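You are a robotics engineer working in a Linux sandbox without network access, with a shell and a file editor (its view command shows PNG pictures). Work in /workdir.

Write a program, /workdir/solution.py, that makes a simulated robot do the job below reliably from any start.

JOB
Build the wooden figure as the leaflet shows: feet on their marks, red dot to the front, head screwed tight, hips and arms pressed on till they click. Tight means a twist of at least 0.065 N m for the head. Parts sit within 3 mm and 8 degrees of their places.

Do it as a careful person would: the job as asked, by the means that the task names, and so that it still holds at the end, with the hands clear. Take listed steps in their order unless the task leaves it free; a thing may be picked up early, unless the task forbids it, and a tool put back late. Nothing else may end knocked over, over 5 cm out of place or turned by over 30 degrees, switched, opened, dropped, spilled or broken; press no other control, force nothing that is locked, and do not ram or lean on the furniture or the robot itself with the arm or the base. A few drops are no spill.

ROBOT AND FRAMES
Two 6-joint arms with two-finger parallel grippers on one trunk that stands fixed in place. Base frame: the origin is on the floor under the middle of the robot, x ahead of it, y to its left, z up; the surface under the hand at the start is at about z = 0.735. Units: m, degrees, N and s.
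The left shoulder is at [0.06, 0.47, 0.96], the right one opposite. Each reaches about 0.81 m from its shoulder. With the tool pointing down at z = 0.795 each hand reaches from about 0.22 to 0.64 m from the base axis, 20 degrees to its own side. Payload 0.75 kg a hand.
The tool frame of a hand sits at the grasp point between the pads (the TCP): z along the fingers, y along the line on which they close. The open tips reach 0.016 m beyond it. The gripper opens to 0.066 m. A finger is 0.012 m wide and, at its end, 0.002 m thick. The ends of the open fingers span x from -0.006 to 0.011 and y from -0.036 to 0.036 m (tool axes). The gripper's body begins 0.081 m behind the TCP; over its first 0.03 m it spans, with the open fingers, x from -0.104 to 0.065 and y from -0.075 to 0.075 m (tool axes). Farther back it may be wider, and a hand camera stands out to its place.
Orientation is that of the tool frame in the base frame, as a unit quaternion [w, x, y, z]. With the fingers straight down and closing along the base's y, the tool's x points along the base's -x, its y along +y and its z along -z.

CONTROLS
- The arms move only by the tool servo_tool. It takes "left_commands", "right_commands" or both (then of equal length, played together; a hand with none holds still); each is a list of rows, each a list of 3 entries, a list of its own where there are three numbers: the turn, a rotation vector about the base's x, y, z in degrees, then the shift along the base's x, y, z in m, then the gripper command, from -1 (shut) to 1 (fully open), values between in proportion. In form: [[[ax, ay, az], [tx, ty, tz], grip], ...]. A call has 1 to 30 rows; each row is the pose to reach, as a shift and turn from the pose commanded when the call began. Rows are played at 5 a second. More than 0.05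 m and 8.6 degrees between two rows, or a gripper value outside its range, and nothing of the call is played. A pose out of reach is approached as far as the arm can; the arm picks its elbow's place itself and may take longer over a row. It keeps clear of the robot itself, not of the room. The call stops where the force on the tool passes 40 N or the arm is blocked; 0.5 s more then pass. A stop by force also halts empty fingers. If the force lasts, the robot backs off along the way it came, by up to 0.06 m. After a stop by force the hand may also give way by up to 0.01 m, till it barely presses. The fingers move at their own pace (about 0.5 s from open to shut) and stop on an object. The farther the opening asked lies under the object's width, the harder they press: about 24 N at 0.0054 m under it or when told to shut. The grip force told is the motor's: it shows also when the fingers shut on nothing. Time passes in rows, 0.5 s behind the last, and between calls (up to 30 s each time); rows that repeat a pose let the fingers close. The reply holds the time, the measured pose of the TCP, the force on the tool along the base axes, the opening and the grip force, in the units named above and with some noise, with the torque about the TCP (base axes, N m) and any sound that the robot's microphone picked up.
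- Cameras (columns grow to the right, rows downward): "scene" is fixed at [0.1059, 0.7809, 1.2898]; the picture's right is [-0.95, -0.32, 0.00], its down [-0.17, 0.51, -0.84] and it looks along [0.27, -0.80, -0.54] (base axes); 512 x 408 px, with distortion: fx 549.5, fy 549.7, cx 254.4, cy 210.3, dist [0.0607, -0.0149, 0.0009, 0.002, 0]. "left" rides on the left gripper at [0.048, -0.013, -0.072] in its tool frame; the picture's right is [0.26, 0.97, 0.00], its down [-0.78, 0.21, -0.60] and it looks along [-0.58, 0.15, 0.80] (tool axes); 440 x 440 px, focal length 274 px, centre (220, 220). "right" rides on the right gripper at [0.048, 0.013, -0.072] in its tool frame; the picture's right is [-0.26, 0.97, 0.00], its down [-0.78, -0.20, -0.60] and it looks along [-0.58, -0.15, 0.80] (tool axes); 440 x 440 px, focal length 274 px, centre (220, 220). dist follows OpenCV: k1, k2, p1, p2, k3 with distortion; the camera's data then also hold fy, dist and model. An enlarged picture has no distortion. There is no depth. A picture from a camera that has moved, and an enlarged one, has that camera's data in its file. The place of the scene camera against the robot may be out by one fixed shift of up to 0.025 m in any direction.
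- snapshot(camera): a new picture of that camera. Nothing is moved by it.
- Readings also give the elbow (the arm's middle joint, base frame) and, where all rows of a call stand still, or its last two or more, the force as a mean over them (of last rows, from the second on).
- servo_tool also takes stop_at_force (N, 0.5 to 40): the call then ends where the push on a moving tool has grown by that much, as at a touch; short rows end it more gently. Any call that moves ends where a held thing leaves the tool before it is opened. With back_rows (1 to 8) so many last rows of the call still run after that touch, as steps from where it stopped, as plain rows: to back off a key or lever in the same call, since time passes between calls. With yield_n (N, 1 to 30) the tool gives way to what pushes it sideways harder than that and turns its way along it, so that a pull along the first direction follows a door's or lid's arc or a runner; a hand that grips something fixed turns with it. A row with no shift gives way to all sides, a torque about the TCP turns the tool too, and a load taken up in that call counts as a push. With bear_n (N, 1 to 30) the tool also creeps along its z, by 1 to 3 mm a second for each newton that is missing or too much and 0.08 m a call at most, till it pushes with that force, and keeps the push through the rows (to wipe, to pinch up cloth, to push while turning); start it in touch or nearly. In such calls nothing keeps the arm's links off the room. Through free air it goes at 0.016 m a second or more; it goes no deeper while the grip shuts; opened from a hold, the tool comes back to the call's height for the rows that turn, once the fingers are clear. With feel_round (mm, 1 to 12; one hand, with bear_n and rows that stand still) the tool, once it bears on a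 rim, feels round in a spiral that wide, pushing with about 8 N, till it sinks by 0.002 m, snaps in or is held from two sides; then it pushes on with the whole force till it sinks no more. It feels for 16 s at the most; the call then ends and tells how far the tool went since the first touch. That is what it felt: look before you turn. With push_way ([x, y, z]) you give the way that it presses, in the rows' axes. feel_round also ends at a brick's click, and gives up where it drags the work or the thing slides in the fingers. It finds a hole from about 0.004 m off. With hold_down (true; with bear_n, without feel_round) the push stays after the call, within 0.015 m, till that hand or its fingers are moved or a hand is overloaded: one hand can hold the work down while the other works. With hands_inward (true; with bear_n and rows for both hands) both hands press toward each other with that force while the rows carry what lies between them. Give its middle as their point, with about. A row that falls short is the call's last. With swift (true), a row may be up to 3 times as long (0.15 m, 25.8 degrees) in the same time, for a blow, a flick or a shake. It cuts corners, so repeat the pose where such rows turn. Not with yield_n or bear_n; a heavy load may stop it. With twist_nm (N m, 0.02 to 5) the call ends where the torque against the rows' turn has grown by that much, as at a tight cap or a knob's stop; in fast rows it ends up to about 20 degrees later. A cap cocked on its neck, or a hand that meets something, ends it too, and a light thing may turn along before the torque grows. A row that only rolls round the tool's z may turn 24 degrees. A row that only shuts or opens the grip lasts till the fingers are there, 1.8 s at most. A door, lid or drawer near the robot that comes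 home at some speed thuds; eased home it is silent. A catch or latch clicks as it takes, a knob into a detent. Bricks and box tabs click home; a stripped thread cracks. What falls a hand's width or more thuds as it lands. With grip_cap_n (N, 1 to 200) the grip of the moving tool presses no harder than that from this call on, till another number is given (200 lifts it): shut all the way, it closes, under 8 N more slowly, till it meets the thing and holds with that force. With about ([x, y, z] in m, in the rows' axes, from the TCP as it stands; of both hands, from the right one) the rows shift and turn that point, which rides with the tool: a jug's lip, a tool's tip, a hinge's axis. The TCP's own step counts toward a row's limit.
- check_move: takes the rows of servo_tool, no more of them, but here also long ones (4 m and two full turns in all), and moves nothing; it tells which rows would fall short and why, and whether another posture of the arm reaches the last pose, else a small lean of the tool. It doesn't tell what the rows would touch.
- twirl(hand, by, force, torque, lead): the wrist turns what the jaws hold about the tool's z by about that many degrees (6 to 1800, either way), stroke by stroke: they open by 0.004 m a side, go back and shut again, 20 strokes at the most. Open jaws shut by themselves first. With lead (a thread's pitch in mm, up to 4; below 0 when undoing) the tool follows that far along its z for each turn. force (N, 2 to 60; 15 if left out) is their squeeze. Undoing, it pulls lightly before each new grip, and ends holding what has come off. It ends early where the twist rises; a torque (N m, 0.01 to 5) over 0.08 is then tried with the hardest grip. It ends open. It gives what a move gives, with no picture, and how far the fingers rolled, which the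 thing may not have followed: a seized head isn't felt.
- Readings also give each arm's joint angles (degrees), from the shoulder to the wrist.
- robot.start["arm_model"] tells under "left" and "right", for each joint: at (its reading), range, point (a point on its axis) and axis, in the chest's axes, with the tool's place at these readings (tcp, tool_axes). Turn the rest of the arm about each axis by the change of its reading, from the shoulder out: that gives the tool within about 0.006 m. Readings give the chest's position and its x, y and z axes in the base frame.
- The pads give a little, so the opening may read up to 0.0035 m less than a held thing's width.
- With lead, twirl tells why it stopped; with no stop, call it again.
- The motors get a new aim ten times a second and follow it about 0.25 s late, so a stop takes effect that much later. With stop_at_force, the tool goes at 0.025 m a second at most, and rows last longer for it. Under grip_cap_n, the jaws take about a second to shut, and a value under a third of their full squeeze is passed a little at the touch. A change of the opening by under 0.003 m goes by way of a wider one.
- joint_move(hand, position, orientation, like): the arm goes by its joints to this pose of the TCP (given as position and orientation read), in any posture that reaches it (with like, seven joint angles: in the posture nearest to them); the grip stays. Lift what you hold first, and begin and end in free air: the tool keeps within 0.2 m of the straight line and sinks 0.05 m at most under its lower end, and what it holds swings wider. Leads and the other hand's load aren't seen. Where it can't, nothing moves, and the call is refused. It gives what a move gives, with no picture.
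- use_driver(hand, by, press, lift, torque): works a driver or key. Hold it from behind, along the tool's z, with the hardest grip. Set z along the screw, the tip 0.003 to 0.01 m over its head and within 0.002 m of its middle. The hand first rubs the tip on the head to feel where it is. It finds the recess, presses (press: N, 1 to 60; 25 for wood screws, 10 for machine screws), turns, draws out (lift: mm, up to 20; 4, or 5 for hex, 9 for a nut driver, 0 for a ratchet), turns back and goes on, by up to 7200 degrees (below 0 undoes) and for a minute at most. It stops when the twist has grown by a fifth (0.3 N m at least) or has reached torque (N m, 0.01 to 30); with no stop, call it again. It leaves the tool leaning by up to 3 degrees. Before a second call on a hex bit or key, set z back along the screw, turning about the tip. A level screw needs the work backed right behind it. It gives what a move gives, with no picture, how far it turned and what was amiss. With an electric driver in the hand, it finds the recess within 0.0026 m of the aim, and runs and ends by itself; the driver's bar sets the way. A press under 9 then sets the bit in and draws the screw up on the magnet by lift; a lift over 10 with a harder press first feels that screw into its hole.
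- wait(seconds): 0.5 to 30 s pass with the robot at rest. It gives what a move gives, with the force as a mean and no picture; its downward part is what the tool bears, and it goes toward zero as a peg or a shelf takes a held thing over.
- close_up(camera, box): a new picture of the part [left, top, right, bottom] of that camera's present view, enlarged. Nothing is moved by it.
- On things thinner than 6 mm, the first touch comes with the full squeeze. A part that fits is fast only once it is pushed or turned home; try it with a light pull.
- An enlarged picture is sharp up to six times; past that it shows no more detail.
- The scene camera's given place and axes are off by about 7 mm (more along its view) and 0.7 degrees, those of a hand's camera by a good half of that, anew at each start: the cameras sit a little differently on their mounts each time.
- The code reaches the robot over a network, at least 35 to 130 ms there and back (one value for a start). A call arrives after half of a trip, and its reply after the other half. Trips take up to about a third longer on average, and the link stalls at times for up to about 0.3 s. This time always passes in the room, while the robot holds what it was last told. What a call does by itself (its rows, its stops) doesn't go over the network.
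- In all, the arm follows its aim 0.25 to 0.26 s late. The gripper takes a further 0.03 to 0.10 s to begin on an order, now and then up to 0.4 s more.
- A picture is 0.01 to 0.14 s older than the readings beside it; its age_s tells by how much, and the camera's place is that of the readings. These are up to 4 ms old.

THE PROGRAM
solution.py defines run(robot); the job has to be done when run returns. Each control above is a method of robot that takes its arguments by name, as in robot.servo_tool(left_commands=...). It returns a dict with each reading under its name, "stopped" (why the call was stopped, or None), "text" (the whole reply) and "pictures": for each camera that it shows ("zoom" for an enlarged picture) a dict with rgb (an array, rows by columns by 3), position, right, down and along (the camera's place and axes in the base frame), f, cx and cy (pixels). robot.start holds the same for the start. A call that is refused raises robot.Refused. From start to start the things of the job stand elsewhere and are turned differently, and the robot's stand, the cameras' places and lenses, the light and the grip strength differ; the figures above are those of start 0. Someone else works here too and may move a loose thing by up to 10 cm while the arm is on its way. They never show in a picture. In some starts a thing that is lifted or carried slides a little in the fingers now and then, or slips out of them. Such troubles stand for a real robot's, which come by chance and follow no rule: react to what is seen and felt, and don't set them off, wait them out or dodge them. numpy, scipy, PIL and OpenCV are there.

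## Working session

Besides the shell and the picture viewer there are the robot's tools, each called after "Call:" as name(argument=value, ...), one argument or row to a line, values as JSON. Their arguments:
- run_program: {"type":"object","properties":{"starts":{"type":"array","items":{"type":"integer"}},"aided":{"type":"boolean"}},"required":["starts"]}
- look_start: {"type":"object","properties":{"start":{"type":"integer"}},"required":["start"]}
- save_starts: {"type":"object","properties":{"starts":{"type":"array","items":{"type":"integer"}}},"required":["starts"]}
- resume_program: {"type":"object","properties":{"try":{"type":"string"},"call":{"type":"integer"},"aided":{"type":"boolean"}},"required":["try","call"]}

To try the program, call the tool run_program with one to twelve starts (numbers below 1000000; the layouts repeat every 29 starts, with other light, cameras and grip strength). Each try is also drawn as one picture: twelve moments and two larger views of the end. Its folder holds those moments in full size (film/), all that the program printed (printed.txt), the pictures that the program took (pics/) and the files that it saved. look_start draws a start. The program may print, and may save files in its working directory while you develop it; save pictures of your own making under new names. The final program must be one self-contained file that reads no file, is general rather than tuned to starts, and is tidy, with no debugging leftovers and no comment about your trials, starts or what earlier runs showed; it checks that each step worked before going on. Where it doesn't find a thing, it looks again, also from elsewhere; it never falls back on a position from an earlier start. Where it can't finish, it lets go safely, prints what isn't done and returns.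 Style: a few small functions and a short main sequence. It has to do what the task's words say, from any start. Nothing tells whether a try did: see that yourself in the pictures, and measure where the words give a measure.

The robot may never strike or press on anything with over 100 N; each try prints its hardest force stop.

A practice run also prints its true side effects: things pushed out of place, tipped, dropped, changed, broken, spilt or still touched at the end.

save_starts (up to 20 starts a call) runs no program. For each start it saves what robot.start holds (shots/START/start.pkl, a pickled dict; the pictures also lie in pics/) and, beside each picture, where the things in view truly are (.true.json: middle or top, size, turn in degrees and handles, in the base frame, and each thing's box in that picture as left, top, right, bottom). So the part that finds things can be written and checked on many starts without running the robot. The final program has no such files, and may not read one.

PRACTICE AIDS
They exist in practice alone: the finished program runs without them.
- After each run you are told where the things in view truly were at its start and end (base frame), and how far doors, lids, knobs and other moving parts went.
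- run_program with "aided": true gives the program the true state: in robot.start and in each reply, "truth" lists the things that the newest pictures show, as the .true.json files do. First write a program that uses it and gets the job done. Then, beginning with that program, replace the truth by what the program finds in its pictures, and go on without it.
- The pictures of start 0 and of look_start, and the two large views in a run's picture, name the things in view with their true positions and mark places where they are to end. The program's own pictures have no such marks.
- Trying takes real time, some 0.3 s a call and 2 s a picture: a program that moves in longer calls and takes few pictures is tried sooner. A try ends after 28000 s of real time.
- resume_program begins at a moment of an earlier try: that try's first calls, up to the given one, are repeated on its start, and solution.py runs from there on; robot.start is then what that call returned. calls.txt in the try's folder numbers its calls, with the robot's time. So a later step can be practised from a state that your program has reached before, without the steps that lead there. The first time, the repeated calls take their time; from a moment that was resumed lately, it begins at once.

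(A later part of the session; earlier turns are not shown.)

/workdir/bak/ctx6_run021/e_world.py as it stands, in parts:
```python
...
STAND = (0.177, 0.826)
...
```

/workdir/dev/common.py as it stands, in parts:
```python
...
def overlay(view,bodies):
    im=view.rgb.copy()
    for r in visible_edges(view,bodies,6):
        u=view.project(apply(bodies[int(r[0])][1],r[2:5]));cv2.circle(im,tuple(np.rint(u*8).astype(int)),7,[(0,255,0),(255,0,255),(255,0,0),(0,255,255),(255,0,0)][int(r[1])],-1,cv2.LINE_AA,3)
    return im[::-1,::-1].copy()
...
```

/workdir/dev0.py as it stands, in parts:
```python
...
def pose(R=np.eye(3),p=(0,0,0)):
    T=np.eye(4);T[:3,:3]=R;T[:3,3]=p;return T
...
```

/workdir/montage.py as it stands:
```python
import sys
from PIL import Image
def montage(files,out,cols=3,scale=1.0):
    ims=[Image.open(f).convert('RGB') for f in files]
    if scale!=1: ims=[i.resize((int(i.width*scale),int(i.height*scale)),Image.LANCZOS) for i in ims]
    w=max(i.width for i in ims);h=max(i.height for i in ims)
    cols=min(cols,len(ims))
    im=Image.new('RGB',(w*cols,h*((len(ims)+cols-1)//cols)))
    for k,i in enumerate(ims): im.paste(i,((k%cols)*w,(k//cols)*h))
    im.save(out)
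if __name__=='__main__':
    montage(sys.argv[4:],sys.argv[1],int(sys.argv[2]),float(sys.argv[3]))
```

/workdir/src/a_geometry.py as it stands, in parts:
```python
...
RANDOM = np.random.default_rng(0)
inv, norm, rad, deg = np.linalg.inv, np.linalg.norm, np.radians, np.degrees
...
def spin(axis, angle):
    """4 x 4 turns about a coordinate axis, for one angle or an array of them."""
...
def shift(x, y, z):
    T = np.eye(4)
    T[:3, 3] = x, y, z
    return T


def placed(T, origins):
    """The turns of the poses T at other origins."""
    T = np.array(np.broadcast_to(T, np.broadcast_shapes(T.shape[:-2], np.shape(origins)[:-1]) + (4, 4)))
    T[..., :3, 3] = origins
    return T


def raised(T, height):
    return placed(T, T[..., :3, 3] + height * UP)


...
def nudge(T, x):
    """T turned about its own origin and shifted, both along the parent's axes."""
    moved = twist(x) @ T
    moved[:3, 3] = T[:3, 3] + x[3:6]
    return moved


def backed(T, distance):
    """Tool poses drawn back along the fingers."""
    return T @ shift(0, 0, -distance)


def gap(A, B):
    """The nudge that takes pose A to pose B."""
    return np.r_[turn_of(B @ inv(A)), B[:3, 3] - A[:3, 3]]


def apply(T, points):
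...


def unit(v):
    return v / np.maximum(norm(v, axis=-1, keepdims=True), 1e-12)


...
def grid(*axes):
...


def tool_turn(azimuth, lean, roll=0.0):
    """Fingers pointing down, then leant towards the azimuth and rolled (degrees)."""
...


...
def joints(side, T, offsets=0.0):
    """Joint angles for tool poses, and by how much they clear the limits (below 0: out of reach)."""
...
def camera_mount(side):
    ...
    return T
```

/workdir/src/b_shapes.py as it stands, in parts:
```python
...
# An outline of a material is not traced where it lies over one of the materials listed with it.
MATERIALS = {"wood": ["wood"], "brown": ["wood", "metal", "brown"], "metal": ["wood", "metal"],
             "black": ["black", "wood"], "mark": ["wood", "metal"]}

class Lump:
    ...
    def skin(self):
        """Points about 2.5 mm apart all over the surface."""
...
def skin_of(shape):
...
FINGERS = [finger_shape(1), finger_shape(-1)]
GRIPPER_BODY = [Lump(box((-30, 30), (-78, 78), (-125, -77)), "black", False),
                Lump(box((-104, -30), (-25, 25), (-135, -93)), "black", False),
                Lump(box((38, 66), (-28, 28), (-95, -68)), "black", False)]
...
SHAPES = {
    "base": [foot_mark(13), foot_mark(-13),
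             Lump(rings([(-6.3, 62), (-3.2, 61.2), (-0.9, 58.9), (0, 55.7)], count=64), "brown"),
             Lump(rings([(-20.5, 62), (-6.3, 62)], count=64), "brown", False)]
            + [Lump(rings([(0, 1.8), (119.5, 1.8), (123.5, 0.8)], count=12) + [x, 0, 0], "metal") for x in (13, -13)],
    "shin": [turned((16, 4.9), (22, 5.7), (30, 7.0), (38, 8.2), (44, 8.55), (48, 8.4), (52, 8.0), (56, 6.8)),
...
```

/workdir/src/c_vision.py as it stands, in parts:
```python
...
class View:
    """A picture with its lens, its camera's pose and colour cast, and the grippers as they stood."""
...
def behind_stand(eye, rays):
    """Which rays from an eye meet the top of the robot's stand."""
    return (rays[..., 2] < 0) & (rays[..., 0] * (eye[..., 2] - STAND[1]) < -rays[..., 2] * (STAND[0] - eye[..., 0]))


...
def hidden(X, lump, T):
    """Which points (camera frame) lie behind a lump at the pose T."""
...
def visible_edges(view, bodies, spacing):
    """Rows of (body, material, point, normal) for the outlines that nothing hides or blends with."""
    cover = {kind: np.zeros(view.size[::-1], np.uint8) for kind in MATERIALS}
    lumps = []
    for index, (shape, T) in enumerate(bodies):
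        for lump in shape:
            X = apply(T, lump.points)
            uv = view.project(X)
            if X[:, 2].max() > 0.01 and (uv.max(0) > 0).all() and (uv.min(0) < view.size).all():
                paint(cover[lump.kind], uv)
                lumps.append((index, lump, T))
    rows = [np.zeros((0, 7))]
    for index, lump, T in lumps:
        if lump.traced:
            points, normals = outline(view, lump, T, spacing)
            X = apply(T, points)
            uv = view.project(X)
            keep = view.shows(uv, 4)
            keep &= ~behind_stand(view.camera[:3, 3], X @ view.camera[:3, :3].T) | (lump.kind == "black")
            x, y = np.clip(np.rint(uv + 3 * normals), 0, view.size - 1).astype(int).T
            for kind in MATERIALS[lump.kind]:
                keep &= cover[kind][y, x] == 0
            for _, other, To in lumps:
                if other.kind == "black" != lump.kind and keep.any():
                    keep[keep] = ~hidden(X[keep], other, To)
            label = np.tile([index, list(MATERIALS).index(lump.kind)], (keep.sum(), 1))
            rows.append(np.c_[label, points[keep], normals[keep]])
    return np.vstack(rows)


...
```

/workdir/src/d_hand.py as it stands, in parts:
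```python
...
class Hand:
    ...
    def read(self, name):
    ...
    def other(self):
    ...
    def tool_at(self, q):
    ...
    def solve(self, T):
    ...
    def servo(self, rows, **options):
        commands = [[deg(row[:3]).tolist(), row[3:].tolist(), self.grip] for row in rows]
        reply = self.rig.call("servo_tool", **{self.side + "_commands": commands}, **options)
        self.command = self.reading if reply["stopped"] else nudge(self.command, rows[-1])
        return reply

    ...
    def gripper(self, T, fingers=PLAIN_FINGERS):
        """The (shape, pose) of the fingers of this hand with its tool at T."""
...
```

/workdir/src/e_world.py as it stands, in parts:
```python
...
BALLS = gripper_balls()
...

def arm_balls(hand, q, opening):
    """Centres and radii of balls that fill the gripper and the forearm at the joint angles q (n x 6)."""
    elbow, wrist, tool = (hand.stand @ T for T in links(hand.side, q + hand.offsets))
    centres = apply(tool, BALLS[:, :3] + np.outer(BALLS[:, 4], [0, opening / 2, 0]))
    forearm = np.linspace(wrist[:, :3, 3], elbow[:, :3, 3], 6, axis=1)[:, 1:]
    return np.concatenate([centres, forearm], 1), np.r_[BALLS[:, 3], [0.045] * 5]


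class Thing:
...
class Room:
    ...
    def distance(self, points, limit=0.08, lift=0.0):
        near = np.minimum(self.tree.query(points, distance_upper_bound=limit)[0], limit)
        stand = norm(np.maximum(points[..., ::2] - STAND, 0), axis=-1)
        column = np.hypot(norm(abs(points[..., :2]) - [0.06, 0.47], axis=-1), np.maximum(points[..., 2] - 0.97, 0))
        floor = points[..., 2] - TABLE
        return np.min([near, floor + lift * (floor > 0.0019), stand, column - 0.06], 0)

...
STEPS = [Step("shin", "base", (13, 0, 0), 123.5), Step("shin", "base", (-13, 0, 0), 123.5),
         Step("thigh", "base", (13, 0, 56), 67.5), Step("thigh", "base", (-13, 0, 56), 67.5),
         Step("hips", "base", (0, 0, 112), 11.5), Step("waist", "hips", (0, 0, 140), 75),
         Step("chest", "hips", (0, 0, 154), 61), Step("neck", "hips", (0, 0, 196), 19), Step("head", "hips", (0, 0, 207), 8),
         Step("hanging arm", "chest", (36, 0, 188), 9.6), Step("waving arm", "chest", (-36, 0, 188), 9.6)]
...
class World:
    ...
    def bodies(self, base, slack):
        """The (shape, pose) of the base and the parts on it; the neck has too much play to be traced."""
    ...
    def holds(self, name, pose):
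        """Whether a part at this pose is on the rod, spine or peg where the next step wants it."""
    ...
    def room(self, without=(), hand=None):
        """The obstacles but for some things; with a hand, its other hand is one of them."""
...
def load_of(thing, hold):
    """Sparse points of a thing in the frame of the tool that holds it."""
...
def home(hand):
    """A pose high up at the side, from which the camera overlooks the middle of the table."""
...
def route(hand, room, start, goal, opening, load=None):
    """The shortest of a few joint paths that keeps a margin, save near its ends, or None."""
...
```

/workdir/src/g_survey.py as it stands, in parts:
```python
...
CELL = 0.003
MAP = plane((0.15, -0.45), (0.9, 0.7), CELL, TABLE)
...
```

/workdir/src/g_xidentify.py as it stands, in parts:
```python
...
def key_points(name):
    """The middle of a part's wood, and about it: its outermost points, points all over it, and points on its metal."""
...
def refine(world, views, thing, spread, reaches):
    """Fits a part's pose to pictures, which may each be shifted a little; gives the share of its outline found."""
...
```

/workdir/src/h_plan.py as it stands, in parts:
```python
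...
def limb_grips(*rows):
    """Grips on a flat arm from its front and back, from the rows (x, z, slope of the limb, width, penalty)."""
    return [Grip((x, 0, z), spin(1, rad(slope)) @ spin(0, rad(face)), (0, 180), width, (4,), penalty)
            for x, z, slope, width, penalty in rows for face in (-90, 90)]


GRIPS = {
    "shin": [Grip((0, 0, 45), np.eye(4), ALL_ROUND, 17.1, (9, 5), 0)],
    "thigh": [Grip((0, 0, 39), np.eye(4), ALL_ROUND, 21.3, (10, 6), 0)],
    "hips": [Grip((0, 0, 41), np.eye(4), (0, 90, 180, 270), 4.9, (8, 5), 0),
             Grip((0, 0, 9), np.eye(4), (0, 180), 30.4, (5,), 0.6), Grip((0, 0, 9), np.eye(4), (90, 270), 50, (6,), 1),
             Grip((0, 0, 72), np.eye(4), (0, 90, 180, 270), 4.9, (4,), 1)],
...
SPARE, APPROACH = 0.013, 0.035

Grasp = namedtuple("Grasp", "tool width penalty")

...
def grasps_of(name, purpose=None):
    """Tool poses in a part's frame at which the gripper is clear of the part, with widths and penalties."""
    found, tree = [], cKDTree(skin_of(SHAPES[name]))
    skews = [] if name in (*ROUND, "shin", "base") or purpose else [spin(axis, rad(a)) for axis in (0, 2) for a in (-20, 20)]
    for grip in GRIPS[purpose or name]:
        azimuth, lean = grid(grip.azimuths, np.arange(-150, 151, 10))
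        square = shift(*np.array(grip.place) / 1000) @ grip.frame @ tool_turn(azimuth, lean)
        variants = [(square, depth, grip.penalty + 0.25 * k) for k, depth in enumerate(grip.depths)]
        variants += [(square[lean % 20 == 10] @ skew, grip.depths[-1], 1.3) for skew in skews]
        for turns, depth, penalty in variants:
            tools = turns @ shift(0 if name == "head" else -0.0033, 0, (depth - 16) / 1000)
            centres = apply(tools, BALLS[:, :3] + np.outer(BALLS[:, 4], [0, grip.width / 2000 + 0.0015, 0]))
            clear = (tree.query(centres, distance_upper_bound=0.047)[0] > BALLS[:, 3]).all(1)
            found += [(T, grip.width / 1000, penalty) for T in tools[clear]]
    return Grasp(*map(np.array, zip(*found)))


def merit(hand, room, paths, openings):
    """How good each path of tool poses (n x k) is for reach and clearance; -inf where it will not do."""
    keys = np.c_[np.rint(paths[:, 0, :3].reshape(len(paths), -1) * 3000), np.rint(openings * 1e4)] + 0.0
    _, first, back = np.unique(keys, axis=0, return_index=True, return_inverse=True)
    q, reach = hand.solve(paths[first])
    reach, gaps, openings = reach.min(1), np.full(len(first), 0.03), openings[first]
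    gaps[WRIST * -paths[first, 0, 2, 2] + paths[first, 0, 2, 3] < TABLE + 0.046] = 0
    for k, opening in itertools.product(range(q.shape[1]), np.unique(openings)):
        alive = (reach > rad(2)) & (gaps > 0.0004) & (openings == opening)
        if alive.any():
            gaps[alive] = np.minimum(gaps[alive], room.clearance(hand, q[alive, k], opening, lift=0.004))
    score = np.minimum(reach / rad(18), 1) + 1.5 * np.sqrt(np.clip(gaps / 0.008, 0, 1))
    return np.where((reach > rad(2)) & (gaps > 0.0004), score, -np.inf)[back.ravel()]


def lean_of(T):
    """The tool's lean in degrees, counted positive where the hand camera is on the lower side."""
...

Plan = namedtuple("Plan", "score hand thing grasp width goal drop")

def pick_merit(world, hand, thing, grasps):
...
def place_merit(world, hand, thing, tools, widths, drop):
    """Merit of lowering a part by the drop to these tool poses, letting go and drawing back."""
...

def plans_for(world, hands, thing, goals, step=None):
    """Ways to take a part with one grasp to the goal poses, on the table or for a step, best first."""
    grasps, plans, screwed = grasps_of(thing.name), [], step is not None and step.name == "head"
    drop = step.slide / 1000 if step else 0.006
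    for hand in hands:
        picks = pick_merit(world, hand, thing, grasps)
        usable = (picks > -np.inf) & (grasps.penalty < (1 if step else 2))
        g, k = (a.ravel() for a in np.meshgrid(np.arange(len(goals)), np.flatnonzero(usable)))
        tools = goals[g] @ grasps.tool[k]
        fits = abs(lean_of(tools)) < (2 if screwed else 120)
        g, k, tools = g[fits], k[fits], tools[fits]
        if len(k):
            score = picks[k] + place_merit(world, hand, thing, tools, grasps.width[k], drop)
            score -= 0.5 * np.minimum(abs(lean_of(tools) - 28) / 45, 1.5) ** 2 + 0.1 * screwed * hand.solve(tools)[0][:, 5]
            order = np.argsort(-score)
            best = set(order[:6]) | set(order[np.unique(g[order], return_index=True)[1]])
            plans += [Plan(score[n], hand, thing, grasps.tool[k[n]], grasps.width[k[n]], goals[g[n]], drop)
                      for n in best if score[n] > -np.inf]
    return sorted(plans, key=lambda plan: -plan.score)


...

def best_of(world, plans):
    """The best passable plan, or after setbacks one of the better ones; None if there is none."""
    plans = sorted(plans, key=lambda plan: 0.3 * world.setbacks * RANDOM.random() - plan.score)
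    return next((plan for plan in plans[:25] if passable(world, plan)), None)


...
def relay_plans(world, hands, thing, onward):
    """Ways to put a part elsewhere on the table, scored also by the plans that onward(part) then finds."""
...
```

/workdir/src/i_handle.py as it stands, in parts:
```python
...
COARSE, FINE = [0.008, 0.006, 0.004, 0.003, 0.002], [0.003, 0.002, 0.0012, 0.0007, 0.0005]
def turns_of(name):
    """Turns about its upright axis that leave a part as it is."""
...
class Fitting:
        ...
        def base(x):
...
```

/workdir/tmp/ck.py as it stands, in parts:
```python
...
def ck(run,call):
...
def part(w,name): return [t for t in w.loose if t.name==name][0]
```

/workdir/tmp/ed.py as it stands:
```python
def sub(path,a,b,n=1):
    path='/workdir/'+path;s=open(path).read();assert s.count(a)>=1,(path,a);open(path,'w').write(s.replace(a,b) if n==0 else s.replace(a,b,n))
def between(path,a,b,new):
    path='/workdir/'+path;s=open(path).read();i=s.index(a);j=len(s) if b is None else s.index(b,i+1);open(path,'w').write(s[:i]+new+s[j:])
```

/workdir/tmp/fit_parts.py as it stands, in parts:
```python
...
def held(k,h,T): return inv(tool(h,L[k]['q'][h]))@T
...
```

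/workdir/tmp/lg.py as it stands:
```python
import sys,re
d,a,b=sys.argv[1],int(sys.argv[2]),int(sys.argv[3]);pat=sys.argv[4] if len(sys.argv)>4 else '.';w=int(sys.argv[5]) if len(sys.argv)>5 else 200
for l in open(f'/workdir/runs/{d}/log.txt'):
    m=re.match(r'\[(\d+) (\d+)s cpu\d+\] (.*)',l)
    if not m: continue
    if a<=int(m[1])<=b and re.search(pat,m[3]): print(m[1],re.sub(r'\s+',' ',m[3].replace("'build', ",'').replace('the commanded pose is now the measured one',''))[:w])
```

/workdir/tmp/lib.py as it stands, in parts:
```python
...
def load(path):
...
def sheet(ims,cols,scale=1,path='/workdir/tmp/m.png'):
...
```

View /workdir/tmp/m.png

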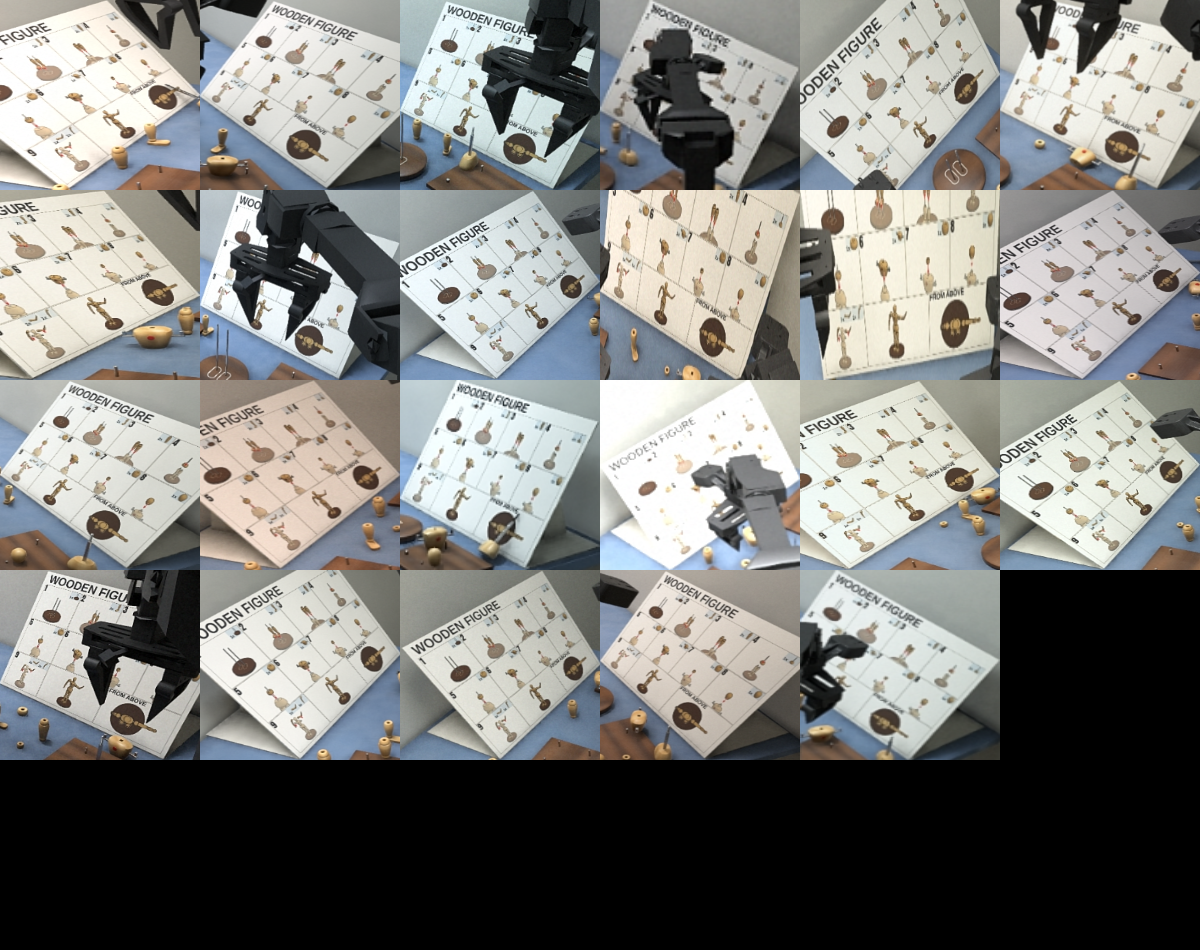

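```bash
cd /workdir; df -h . | tail -1; for s in 3 19; do python3 tmp/lg.py 022_start$s 500 660 'measure|TROUBLE|refind neck' 110 | tail -6; done; python3 tmp/lg.py 022_start25 400 408 'measure|heard' 130; python3 montage.py tmp/m.png 2 0.7 runs/022_start3/dbg/0604_*.jpg runs/022_start19/dbg/0542_*.jpg runs/022_start25/dbg/0408_*.jpg $(ls runs/022_start6/dbg/*shin.jpg | tail -1); ls runs/022_start5/pics | sed -n '400,404p'; cat runs/022_start5/pics/$(ls runs/022_start5/pics | grep json | sed -n 200p)
```

```text
/dev/vda        252G  7.3G   74G   9% /
596 measure [0.08 0.75] miss [-0.09 -0.22 0. 0.67 -0.65 14.8 ] hips [-0. -0.04 -0.01] chest [-0.02 -0. -0.22]
599 measure [0.08 0.78] miss [-0.04 -0.19 0. 0.86 -0.47 5.21] hips [-0.03 -0.05 0.06] chest [-0.02 0. -0.33]
604 measure [0.12 0.73] miss [ 0.09 -0.06 -0. 0.38 -0.4 0.06] hips [-0.05 -0.02 0.28] chest [-0.03 -0. -0.76]
604 TROUBLE the neck does not sit in its place ['keep_trying', 'carry_out', 'check'] TRUE base[0.301, 0.075] y-89.
659 refind neck 0.0 [-0. 0. -0. 0. 0. 0.]
659 TROUBLE the neck is not where it was ['carry_out', 'fetch', 'pick'] TRUE base[0.301, 0.075] y-89.0 shi(12,10,2
542 measure [0. 0.82] miss [-0.1 -0.06 -0. -0.88 -0.23 -0.26] hips [0.01 0.02 0.4 ] chest [ 0.02 0.01 -0.77]
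542 TROUBLE the neck does not sit in its place ['keep_trying', 'carry_out', 'check'] TRUE base[0.343, -0.051] y-87
591 refind neck 0.0 [-0. -0. 0. 0. 0. 0.]
591 TROUBLE the neck is not where it was ['carry_out', 'fetch', 'pick'] TRUE base[0.343, -0.051] y-87.0 shi(-14,8,
637 refind neck 0.0 [ 0. -0. 0. 0. 0. 0.]
637 TROUBLE the neck is not where it was ['carry_out', 'fetch', 'pick'] TRUE base[0.343, -0.051] y-87.0 shi(-14,8,
400 measure [0.73 0.77] miss [ 0.6 -0.87 -0.05 1.01 -0.59 -0.96] hips [0. 0. 0.] chest [0. 0. 0.]
403  servo_tool {} None heard: snap
408 measure [0.61 0.75] miss [-0.03 -0.58 0.69 0.64 -1. -2.61] hips [0. 0. 0.] chest [0. 0. 0.]
1405_zoom.png
1406_zoom.json
1406_zoom.png
1408_zoom.json
1408_zoom.png
{"position": [0.0919, 0.2299, 0.983], "right": [0.1659, 0.9209, -0.3528], "down": [0.6123, 0.1843, 0.7688], "along": [0.7731, -0.3436, -0.5333], "f": 638.6, "cx": 232.5, "cy": 330.2, "age_s": 0.038}
```

View /workdir/tmp/m.png

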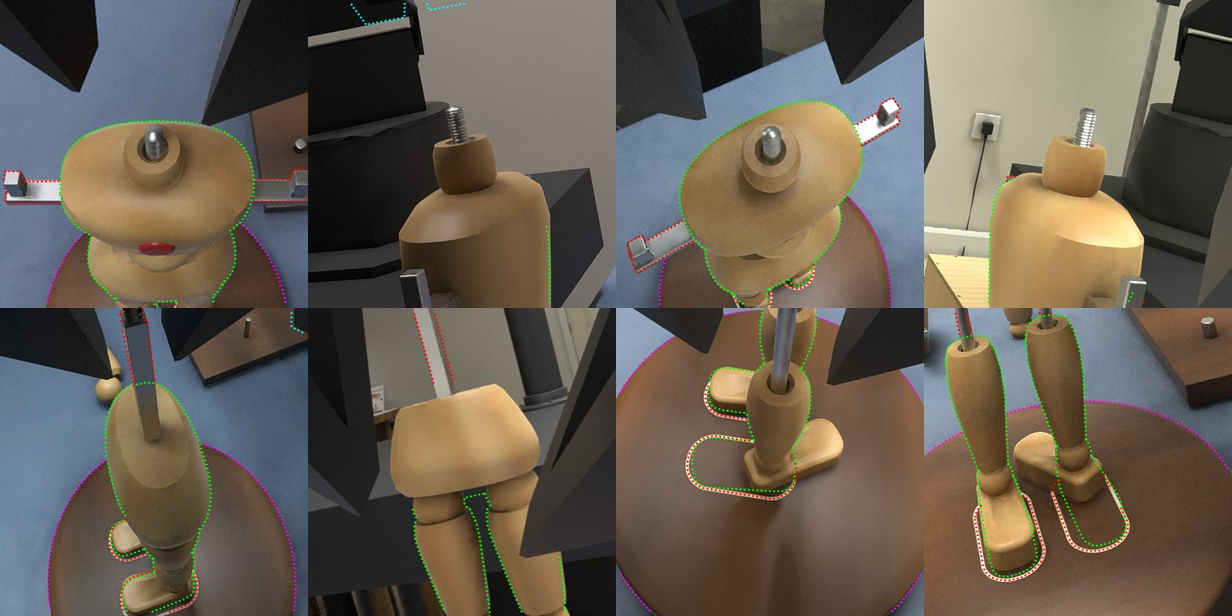

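```bash
cd /workdir; cp -r src bak/ctx7_start; cat > tmp/e1.py <<'E'
exec(open('/workdir/tmp/ed.py').read())
# vision
sub('src/c_vision.py','''    """Which rays from an eye meet the top of the robot's stand."""
    return (rays[..., 2] < 0) & (rays[..., 0] * (eye[..., 2] - STAND[1]) < -rays[..., 2] * (STAND[0] - eye[..., 0]))''',
'''    """Which rays from an eye above the robot's stand meet its top."""
    ahead, above = STAND[0] - eye[..., 0], eye[..., 2] - STAND[1]
    return (ahead > 0) & (rays[..., 2] < 0) & (rays[..., 0] * above < -rays[..., 2] * ahead)''')
sub('src/b_shapes.py','''"metal": ["wood", "metal"],
             "black"''','''"metal": ["metal"],
             "black"''')
sub('src/c_vision.py','''                lumps.append((index, lump, T))
    rows = [np.zeros((0, 7))]
    for index, lump, T in lumps:''','''                lumps.append((index, lump, T, uv.min(0) - 3, uv.max(0) + 3))
    rows = [np.zeros((0, 7))]
    for index, lump, T, _, _ in lumps:''')
sub('src/c_vision.py','''            for _, other, To in lumps:
                if other.kind == "black" != lump.kind and keep.any():
                    keep[keep] = ~hidden(X[keep], other, To)''','''            for _, other, To, low, high in lumps:
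                if other.kind == "black" != lump.kind or (other.kind, lump.kind) == ("wood", "metal"):
                    near = keep & ((uv > low) & (uv < high)).all(1)
                    if near.any():
                        keep[near] = ~hidden(X[near], other, To)''')
# hand
sub('src/d_hand.py','''        self.command = self.reading if reply["stopped"] else nudge(self.command, rows[-1])''',
'''        cut_short = reply["stopped"] or "out of reach" in reply["text"]
        self.command = self.reading if cut_short else nudge(self.command, rows[-1])''')
sub('src/e_world.py','column - 0.06]','column - 0.08]')
E
python3 tmp/e1.py; cat > tmp/t21.py <<'E'
exec(open('/workdir/tmp/ck.py').read())
import json,time
def pview(run,call,hand,other_tool=None):
    f=glob.glob(f'/workdir/runs/{run}/pics/{call:03d}_*.json')[0];j=json.load(open(f));j['rgb']=cv2.imread(f[:-5]+'.png')[...,::-1]
    C=np.eye(4);C[:3,:3]=np.array([j['right'],j['down'],j['along']]).T;u,_,v=np.linalg.svd(C[:3,:3]);C[:3,:3]=u@v;C[:3,3]=j['position']
    tool=hand.tool_at(joints(hand.side,C@inv(camera_mount(hand.side)))[0]);return j,tool
def scene_at(run,ckc,calls,side,opening):
    rig,w,T=ck(run,ckc);h=[x for x in rig.hands if x.side==side][0];rig.readings[side+'_grip_width']=opening
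    P=[pview(run,c,x) for c,x in zip(calls,(h,h.other))];V=[]
    for (j,t),(_,to),x in zip(P,P[::-1],(h,h.other)):
        V.append(View(j,t@x.mount,x.cast,x.gripper(inv(x.mount)),x.other.gripper(to,FINGERS)+[(GRIPPER_BODY,to)]))
    return w,V
if __name__=='__main__':
    w,V=scene_at('022_start5',638,(637,638),'left',.05)
    seat=w.seat(STEPS[6]);w.done=STEPS[:6];ims=[]
    for y0,R in ((0,FINE),(4,FINE),(0,COARSE+FINE[2:]),(10,FINE)):
        c=Thing('chest',seat@spin(2,rad(y0)));t=time.time();s=refine(w,V,c,[.05]*3+[.002]*3,R);print(y0,round(s,2),gap(seat,c.pose)*[57,57,57,1e3,1e3,1e3],round(time.time()-t,2))
        ims+=[overlay(v,v.bodies([(c.shape,c.pose)]+w.bodies(w.base,w.slack))) for v in V]
    sheet(ims,4,.7)
E
python3 tmp/t21.py
```

```text
0 0.17 [ 0.01  0.48  2.06  1.11 -0.52 -0.04] 0.09
4 0.16 [ 0.97  0.54  2.91  1.5  -0.97 -0.01] 0.06
0 0.15 [ 2.98  0.29  2.46  1.28  0.21 -1.88] 0.12
10 0.11 [ 2.53  1.41  9.6   1.29 -0.02 -0.43] 0.06
```

View /workdir/tmp/m.png

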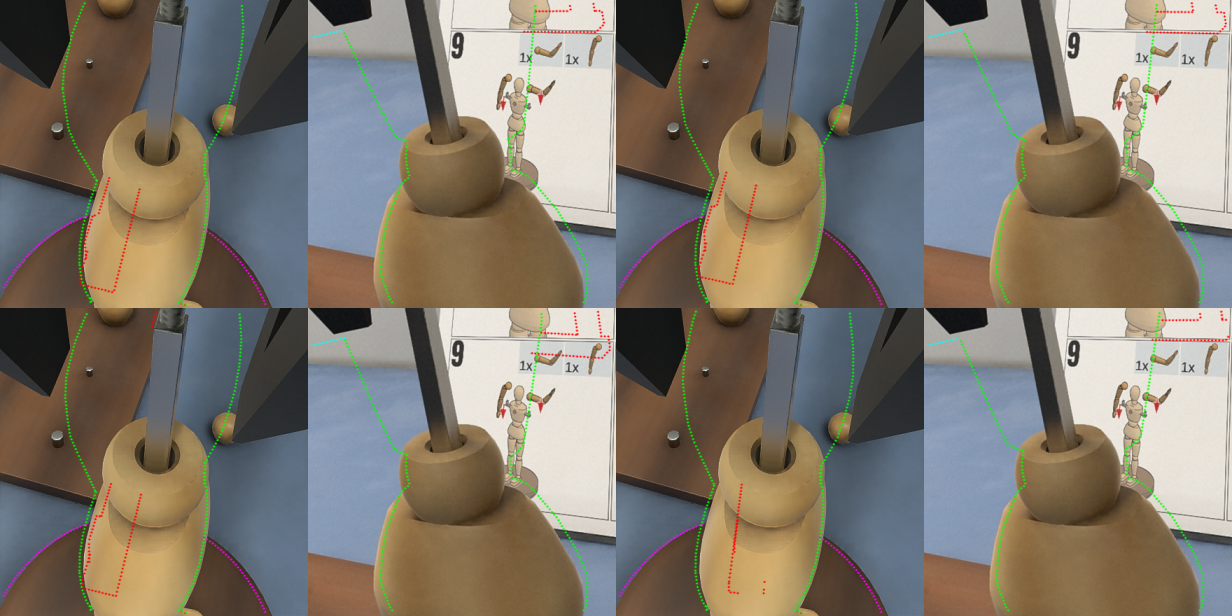

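```bash
cd /workdir; python3 - <<'E'
exec(open('/workdir/tmp/ed.py').read())
sub('tmp/t21.py',"f=glob.glob(f'/workdir/runs/{run}/pics/{call:03d}_*.json')[0];","C=[int(l.split()[0]) for l in open(f'/workdir/runs/{run}/calls.txt') if l.split()[-1] in('snapshot','close_up')];F=sorted(glob.glob(f'/workdir/runs/{run}/pics/*.json'),key=lambda f:int(f.split('/')[-1].split('_')[0]));F=[f for f in F if '/000_' not in f];f=F[C.index(call)];")
E
python3 tmp/t21.py
```

```text
0 0.64 [-0.42 -0.15  9.75 -0.92  0.08 -1.5 ] 0.09
4 0.7 [ 0.14  0.21 11.01 -1.6  -0.36 -1.63] 0.07
0 0.72 [ 0.34  0.21 10.71 -1.64 -0.18 -1.68] 0.11
10 0.71 [-0.02  0.22 11.3  -1.58 -0.59 -1.58] 0.07
```

View /workdir/tmp/m.png

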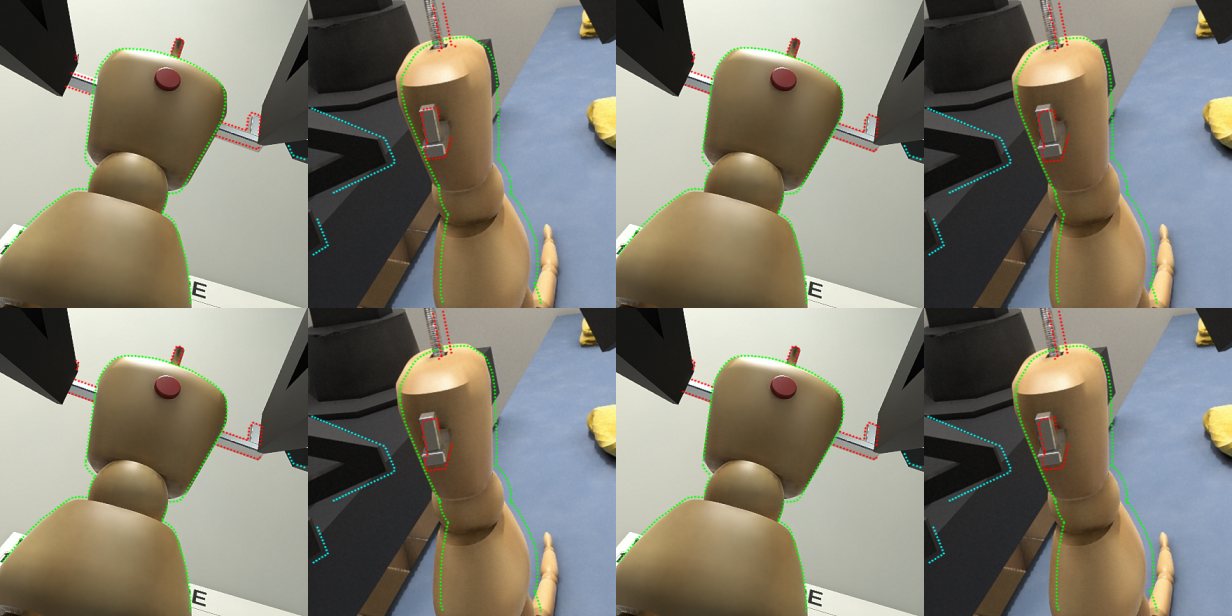

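```bash
cd /workdir; cat > tmp/e2.py <<'E'
exec(open('/workdir/tmp/ed.py').read())
sub('src/h_plan.py',"for face in (-90, 90)]\n\n\nGRIPS","for face in (-100, -90, -80, 80, 90, 100)]\n\n\nGRIPS")
E
python3 tmp/e2.py; cat > tmp/t22.py <<'E'
exec(open('/workdir/tmp/ck.py').read())
import time,os
if os.environ.get('NOSKEW'):
    src=open('/workdir/src/h_plan.py').read().replace("skews = [] if name in","skews = [] if True or name in");exec(src)
def stable(name,rng,d=None):
    P=np.vstack([l.points for l in SHAPES[name]])-key_points(name)[0];d=unit(rng.normal(size=3)) if d is None else d
    for s in np.geomspace(.06,.001,300):
        c=unit(d+rng.normal(0,s,(12,3)));c=np.vstack([d,c]);d=c[(P@c.T).max(0).argmin()]
    R=np.eye(4);R[:3,:3]=Rotation.align_vectors([[0,0,-1]],[d])[0].as_matrix()
    return spin(2,rng.uniform(0,7))@shift(0,0,(P@d).max())@R@shift(*-key_points(name)[0]),d
def sim(w,hands,step):
    thing=[t for t in w.loose if t.name==step.name][0];goals=w.seat(step)@turns_of(step.name);o=''
    plans=lambda t:plans_for(w,hands,t,goals,step)
    for _ in range(4):
        d=best_of(w,plans(thing))
        if d: return o+f'D{d.score:.1f}/{lean_of(d.goal@d.grasp):.0f}',True
        for k,onward in enumerate((plans,partial(standing_plans,w,hands))):
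            p=best_of(w,relay_plans(w,hands,thing,onward))
            if p: break
        if not p: return o+'X',False
        thing.pose=p.goal;o+='rR'[k]+('u' if p.goal[2,2]>.99 else '')+' '
    return o+'loop',False
if __name__=='__main__':
  for k in map(int,sys.argv[1].split(',')):
    rng=np.random.default_rng(k);step=STEPS[k];n=0;N=int(sys.argv[2]);t0=time.time();out=[]
    for i in range(N):
        run=['021_start0','021_start2','021_start9','021_start13','022_start18','022_start1'][i%6]
        rig,w,_=ck(run,f'step{k}');w.setbacks=0;th=part(w,step.name);w.loose=[t for t in w.loose if t is th or t.name!=step.name];room=w.room([th])
        while True:
            T,d=stable(step.name,rng);xy=rng.uniform((.23,-.15),(.53,.28));g=w.ground[tuple(np.rint((xy-MAP[0,0,:2])/CELL).astype(int))]
            th.pose=shift(*xy,g)@T
            if np.isfinite(g) and room.tree.query(th.skin[th.skin[:,2]>g+.004])[0].min()>.0045: break
        o,ok=sim(w,rig.hands,step);n+=ok;out.append(f'{"" if ok else "!!"}{np.round(d,1)}@{xy[0]:.2f},{xy[1]:.2f}:{o}'.replace('  ',' '))
    print(step.name,n,'/',N,f'{time.time()-t0:.0f}s',' | '.join(o if '!!' in o else o.split(':')[1] for o in out),flush=True)
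E
(python3 tmp/t22.py 6,4,9 12 > tmp/o1.txt 2>&1 &  NOSKEW=1 python3 tmp/t22.py 6,4,9 12 > tmp/o2.txt 2>&1; wait); cat tmp/o1.txt; echo; cat tmp/o2.txt
```

```text
Still running in the background as job /tmp/bash_jobs.1000/42008a355f55 (pid 6941).
```

```bash
cd /workdir; cat tmp/o1.txt; echo; cat tmp/o2.txt
```

```text
chest 4 / 12 270s D3.0/80 | !![ 0.  1. -0.1]@0.25,0.26:X | !![ 0.  1. -0.1]@0.48,0.08:X | !![ 0.  1. -0.1]@0.35,0.19:X | D2.5/-70 | !![ 0.  1. -0.1]@0.47,0.05:X | !![ 0.  1. -0.1]@0.29,-0.05:X | !![ 0.  1. -0.1]@0.24,0.24:X | !![ 0.  1. -0.1]@0.48,0.05:X | D3.0/80 | D3.0/80 | !![-0.  1. -0.1]@0.26,-0.11:X
hips 12 / 12 19s D3.9/80 | D4.5/10 | D3.1/60 | D4.0/60 | D4.0/60 | r D3.9/80 | D4.1/70 | D4.5/10 | D3.3/70 | D4.0/60 | r D4.1/70 | D3.9/60

chest 4 / 12 264s D3.0/80 | !![ 0.  1. -0.1]@0.25,0.26:X | !![ 0.  1. -0.1]@0.48,0.08:X | !![ 0.  1. -0.1]@0.35,0.19:X | D2.5/-70 | !![ 0.  1. -0.1]@0.47,0.05:X | !![ 0.  1. -0.1]@0.29,-0.05:X | !![ 0.  1. -0.1]@0.24,0.24:X | !![ 0.  1. -0.1]@0.48,0.05:X | D3.0/80 | D3.0/80 | !![-0.  1. -0.1]@0.26,-0.11:X
hips 11 / 12 13s D3.9/80 | D4.5/10 | D3.1/60 | D4.0/60 | D4.0/60 | r D3.9/80 | D4.1/70 | D4.5/10 | D3.3/70 | D4.0/60 | !![-0. -1.  0.1]@0.50,0.02:X | D3.9/60
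```

```bash
cd /workdir; kill -- -$(cat /tmp/bash_jobs.1000/42008a355f55/pid); cat > tmp/e3.py <<'E'
exec(open('/workdir/tmp/ed.py').read())
P='src/h_plan.py'
between(P,'Grasp = namedtuple','def merit','''# Tool poses in a part's frame, as the hand comes to it and as the shut fingers have squared it.
Grasp = namedtuple("Grasp", "tool held width penalty")


@cache
def grasps_of(name, purpose=None):
    """The grasps at which the gripper is clear of a part."""
    found, tree = [], cKDTree(skin_of(SHAPES[name]))
    skews = [spin(axis, rad(a)) for axis in (0, 2) for a in (-20, 20)] * ((purpose or name) in ("hips", "chest"))
    for grip in GRIPS[purpose or name]:
        azimuth, lean = grid(grip.azimuths, np.arange(-150, 151, 10))
        square = shift(*np.array(grip.place) / 1000) @ grip.frame @ tool_turn(azimuth, lean)
        variants = [(square, np.eye(4), depth, grip.penalty + 0.25 * k) for k, depth in enumerate(grip.depths)]
        variants += [(square[lean % 20 == 10], skew, grip.depths[-1], 1.3) for skew in skews]
        for turns, skew, depth, penalty in variants:
            offset = shift(0 if name == "head" else -0.0033, 0, (depth - 16) / 1000)
            centres = gripper_centres(turns @ skew @ offset, grip.width / 1000 + 0.003)
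            clear = (tree.query(centres, distance_upper_bound=0.047)[0] > BALLS[:, 3]).all(1)
            found += [(T @ skew @ offset, T @ offset, grip.width / 1000, penalty) for T in turns[clear]]
    return Grasp(*map(np.array, zip(*found)))


''')
sub(P,'Plan = namedtuple("Plan", "score hand thing grasp width goal drop")','Plan = namedtuple("Plan", "score hand thing grasp held width goal drop then", defaults=[None])')
between(P,'def plans_for','def best_of','''def plans_for(world, hands, thing, goals, step=None, handed=False):
    """Ways to take a part, from its place or the other hand, to the goal poses on the table or the figure, best first."""
    grasps, plans, screwed = grasps_of(thing.name), [], step is not None and step.name == "head"
    drop = step.slide / 1000 if step else 0.006
    for hand in hands:
        picks = -grasps.penalty if handed else pick_merit(world, hand, thing, grasps)
        usable = (picks > -np.inf) & (grasps.penalty < (1 if step else 2))
        g, k = (a.ravel() for a in np.meshgrid(np.arange(len(goals)), np.flatnonzero(usable)))
        tools = goals[g] @ grasps.held[k]
        fits = abs(lean_of(tools)) < (2 if screwed else 120)
        g, k, tools = g[fits], k[fits], tools[fits]
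        if len(k):
            score = picks[k] + place_merit(world, hand, thing, tools, grasps.width[k], drop)
            score -= 0.5 * np.minimum(abs(lean_of(tools) - 28) / 45, 1.5) ** 2 + 0.1 * screwed * hand.solve(tools)[0][:, 5]
            order = np.argsort(-score)
            best = set(order[:6]) | set(order[np.unique(g[order], return_index=True)[1]])
            plans += [Plan(score[n], hand, thing, *(field[k[n]] for field in grasps[:3]), goals[g[n]], drop)
                      for n in best if score[n] > -np.inf]
    return sorted(plans, key=lambda plan: -plan.score)


def least_gaps(centres, other_centres, radii):
    return (norm(centres[..., None, :] - other_centres[..., None, :, :], axis=-1) - radii[:, None] - radii).min((-2, -1))


def meeting(world, giving, taking):
    """The giver's plan, ending at the best place in free air that suits the grasps of both hands."""
    poses = placed(np.eye(4), RANDOM.uniform((0.24, -0.15, 0.82), (0.5, 0.15, 1.1), (6000, 3)))
    poses[:, :3, :3] = Rotation.random(len(poses), RANDOM).as_matrix()
    reach = np.minimum(*(plan.hand.solve(poses @ plan.held)[1] for plan in (giving, taking)))
    poses = poses[np.argsort(poses[:, 2, 3] - np.minimum(reach, 0.3) * 3)[:80]]
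    room, score, arms = world.room([giving.thing]), giving.score + taking.score - 5 * (poses[:, 2, 3] - 0.82), []
    for plan in (giving, taking):
        tools, openings = poses @ plan.held, np.full(len(poses), plan.width + SPARE)
        score += merit(plan.hand, room, np.stack([tools, backed(tools, 0.045)], 1), openings)
        centres, radii = arm_balls(plan.hand, plan.hand.solve(tools)[0], 0)
        arms.append(centres[:, radii > 0.0125])
    score[least_gaps(*arms, radii[radii > 0.0125]) < 0.02] = -np.inf
    score[room.distance(apply(poses, load_of(giving.thing, np.eye(4)))).min(1) < 0.035] = -np.inf
    return giving._replace(score=score.max(), goal=poses[score.argmax()], then=taking)


def handover_plans(world, hands, thing, goals, step):
    """Ways for one hand to hold a part up, so that the other can take it with a grasp that serves for the step."""
    grasps, plans = grasps_of(thing.name), []
    for hand in hands:
        picks = pick_merit(world, hand, thing, grasps)
        usable = np.argsort(-picks)[:min((picks > -np.inf).sum(), 150)]
        for taking in plans_for(world, [hand.other] * (len(usable) > 0), thing, goals, step, handed=True)[:12]:
            gaps = np.minimum(*(least_gaps(gripper_centres(grasps.held[usable], grasps.width[usable] + spare),
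                                           gripper_centres(taking.held, taking.width + SPARE - spare), BALLS[:, 3])
                                for spare in (0, SPARE)))
            score = np.where(gaps > 0.003, picks[usable] + np.minimum(gaps, 0.015) / 0.005, -np.inf)
            grasp = (field[usable[score.argmax()]] for field in grasps[:3])
            plans.append(meeting(world, Plan(score.max(), hand, thing, *grasp, None, 0), taking))
    return [plan for plan in plans if plan.score > -np.inf]


def passable(world, plan):
    """Whether the hand has free paths to the part, and with the part to above its goal."""
    hand, thing, start = plan.hand, plan.thing, plan.thing.pose @ plan.grasp
    stops = home(hand), backed(start, APPROACH), raised(start, 0.03), raised(plan.goal @ plan.held, plan.drop + 0.016)
    q, load = hand.solve(np.array(stops))[0], load_of(thing, inv(plan.held))
    return route(hand, world.room(), q[0], q[1], plan.width + SPARE) is not None and (
        world.holds(thing.name, thing.pose) or route(hand, world.room([thing]), q[2], q[3], plan.width, load) is not None)


''')
W='src/e_world.py'
sub(W,'''def arm_balls(hand''','''def gripper_centres(tools, openings):
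    return apply(tools, BALLS[:, :3] + np.multiply.outer(openings, np.outer(BALLS[:, 4], [0, 0.5, 0])))


def arm_balls(hand''')
sub(W,'''    centres = apply(tool, BALLS[:, :3] + np.outer(BALLS[:, 4], [0, opening / 2, 0]))
''','')
sub(W,'np.concatenate([centres, forearm], 1)','np.concatenate([gripper_centres(tool, opening), forearm], 1)')
sub('tmp/t22.py','''        for k,onward in enumerate''','''        d=best_of(w,handover_plans(w,hands,thing,goals,step))
        if d: return o+f'H{d.score:.1f}/{lean_of(d.then.goal@d.then.held):.0f}z{d.goal[2,3]:.2f}',True
        for k,onward in enumerate''')
E
python3 tmp/e3.py; (timeout 550 python3 tmp/t22.py 6,4,8,0 12 > tmp/o1.txt 2>&1 &  timeout 550 python3 tmp/t22.py 9,10,2,5,7 12 > tmp/o2.txt 2>&1; wait); cat tmp/o1.txt; echo; cat tmp/o2.txt
```

```text
chest 10 / 12 80s D3.0/80 | H10.7/30z0.83 | H10.6/20z0.85 | H11.6/40z0.83 | D2.5/-70 | !![ 0.  1. -0.1]@0.47,0.05:X | H11.6/10z0.82 | !![ 0.  1. -0.1]@0.24,0.24:X | H10.7/20z0.83 | D3.0/80 | D3.0/80 | H11.7/10z0.83
hips 12 / 12 14s D3.9/80 | D4.5/10 | D3.1/60 | D4.0/60 | D4.0/60 | H11.8/30z0.83 | D4.1/70 | D4.5/10 | D3.3/70 | D4.0/60 | H10.8/30z0.83 | D3.9/60
head 12 / 12 306s R ru D4.7/0 | ru D3.8/0 | R H9.8/0z0.83 | ru D4.7/0 | H9.5/0z0.83 | R ru D4.6/0 | R H9.6/0z0.86 | R H10.2/0z0.86 | R H10.0/0z0.83 | ru D4.6/0 | R ru D5.0/0 | H9.6/0z0.84
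shin 8 / 12 106s !![ 0.1 -1. -0. ]@0.28,-0.08:X | D3.2/-60 | D3.6/70 | ru D4.5/40 | !![ 1. -0. -0.1]@0.28,0.13:X | D3.0/80 | !![-0.1 -1. -0. ]@0.52,0.20:X | ru D4.7/0 | !![ 1. -0. -0.1]@0.48,-0.04:X | r D3.3/50 | D3.9/70 | r D4.0/70

hanging arm 6 / 12 290s D1.3/80 | H8.4/68z0.86 | !![ 0.2 -1.  0. ]@0.25,0.13:R R R R loop | !![ 0.2 -1.  0. ]@0.48,0.02:X | H7.4/59z0.90 | H8.3/58z0.89 | R H6.8/80z0.86 | !![ 0.2 -1.  0. ]@0.24,-0.09:R R R R loop | !![ 0.2 -1.  0. ]@0.49,0.12:X | !![ 0.2 -1.  0. ]@0.47,0.11:R R R R loop | !![-0.9 0.2 -0.3]@0.33,0.28:X | H8.2/77z0.88
Traceback (most recent call last):
  File "/workdir/tmp/t22.py", line 30, in <module>
    rig,w,_=ck(run,f'step{k}');w.setbacks=0;th=part(w,step.name);w.loose=[t for t in w.loose if t is th or t.name!=step.name];room=w.room([th])
            ~~^^^^^^^^^^^^^^^^
  File "<string>", line 6, in ck
IndexError: list index out of range
```

```bash
cd /workdir; cat > tmp/t23.py <<'E'
exec(open('/workdir/tmp/t22.py').read().split("if __name__")[0])
for k,run in [(9,r) for r in ('021_start0','021_start2','021_start9','021_start13','022_start18','022_start1','022_start5','022_start6')]+[(10,r) for r in ('021_start0','021_start2','021_start9','021_start13')]:
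    rig,w,_=ck(run,f'step{k}');w.setbacks=0;step=STEPS[k];th=part(w,step.name);g=grasps_of(step.name);o=[]
    for h in rig.hands:
        p=pick_merit(w,h,th,g);m=g.penalty<1;t=w.seat(step)@g.held;pl=place_merit(w,h,th,t,g.width,.0096)
        o.append(f'{h.side} pick {np.isfinite(p).sum()} main {np.isfinite(p[m]).sum()} place {np.isfinite(pl[m]).sum()}/{m.sum()} anyplace {np.isfinite(pl).sum()} both {np.isfinite(pl+p)[m].sum()} bothany {np.isfinite(pl+p).sum()}')
    print(run,np.round(w.base[:2,3],2),np.round(th.pose[2],3),o)
E
python3 tmp/t23.py
```

```text
021_start0 [0.3  0.09] [0.11 0.99 0.06 0.74] ['left pick 109 main 35 place 14/300 anyplace 64 both 5 bothany 13', 'right pick 0 main 0 place 1/300 anyplace 18 both 0 bothany 0']
021_start2 [0.33 0.06] [-0.1   0.99  0.01  0.74] ['left pick 53 main 17 place 11/300 anyplace 52 both 2 bothany 4', 'right pick 0 main 0 place 8/300 anyplace 26 both 0 bothany 0']
021_start9 [0.34 0.04] [-0.11  0.99  0.01  0.74] ['left pick 64 main 22 place 11/300 anyplace 54 both 1 bothany 5', 'right pick 0 main 0 place 9/300 anyplace 42 both 0 bothany 0']
021_start13 [0.38 0.09] [-0.1   0.99  0.01  0.74] ['left pick 48 main 14 place 13/300 anyplace 55 both 2 bothany 6', 'right pick 0 main 0 place 0/300 anyplace 9 both 0 bothany 0']
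022_start18 [0.36 0.06] [-0.17  0.98 -0.02  0.74] ['left pick 41 main 14 place 11/300 anyplace 52 both 0 bothany 3', 'right pick 0 main 0 place 2/300 anyplace 21 both 0 bothany 0']
022_start1 [0.36 0.08] [-0.17  0.98 -0.02  0.74] ['left pick 28 main 9 place 12/300 anyplace 54 both 0 bothany 2', 'right pick 0 main 0 place 0/300 anyplace 9 both 0 bothany 0']
022_start5 [0.3 0.1] [-0.17  0.98 -0.02  0.74] ['left pick 34 main 11 place 15/300 anyplace 67 both 0 bothany 2', 'right pick 0 main 0 place 0/300 anyplace 8 both 0 bothany 0']
022_start6 [0.35 0.06] [-0.17  0.98 -0.02  0.74] ['left pick 37 main 12 place 12/300 anyplace 53 both 0 bothany 3', 'right pick 0 main 0 place 5/300 anyplace 25 both 0 bothany 0']
021_start0 [0.3  0.09] [0.06 1.   0.03 0.74] ['left pick 4 main 2 place 68/296 anyplace 204 both 2 bothany 4', 'right pick 4 main 2 place 93/296 anyplace 322 both 2 bothany 4']
021_start2 [0.34 0.06] [0.06 1.   0.03 0.74] ['left pick 7 main 4 place 54/296 anyplace 164 both 4 bothany 7', 'right pick 33 main 16 place 94/296 anyplace 320 both 16 bothany 33']
021_start9 [0.34 0.04] [0.06 1.   0.01 0.74] ['left pick 2 main 1 place 42/296 anyplace 134 both 1 bothany 2', 'right pick 40 main 18 place 106/296 anyplace 344 both 18 bothany 39']
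021_start13 [0.38 0.09] [0.06 1.   0.02 0.74] ['left pick 3 main 2 place 52/296 anyplace 160 both 2 bothany 3', 'right pick 26 main 11 place 80/296 anyplace 274 both 11 bothany 26']
```

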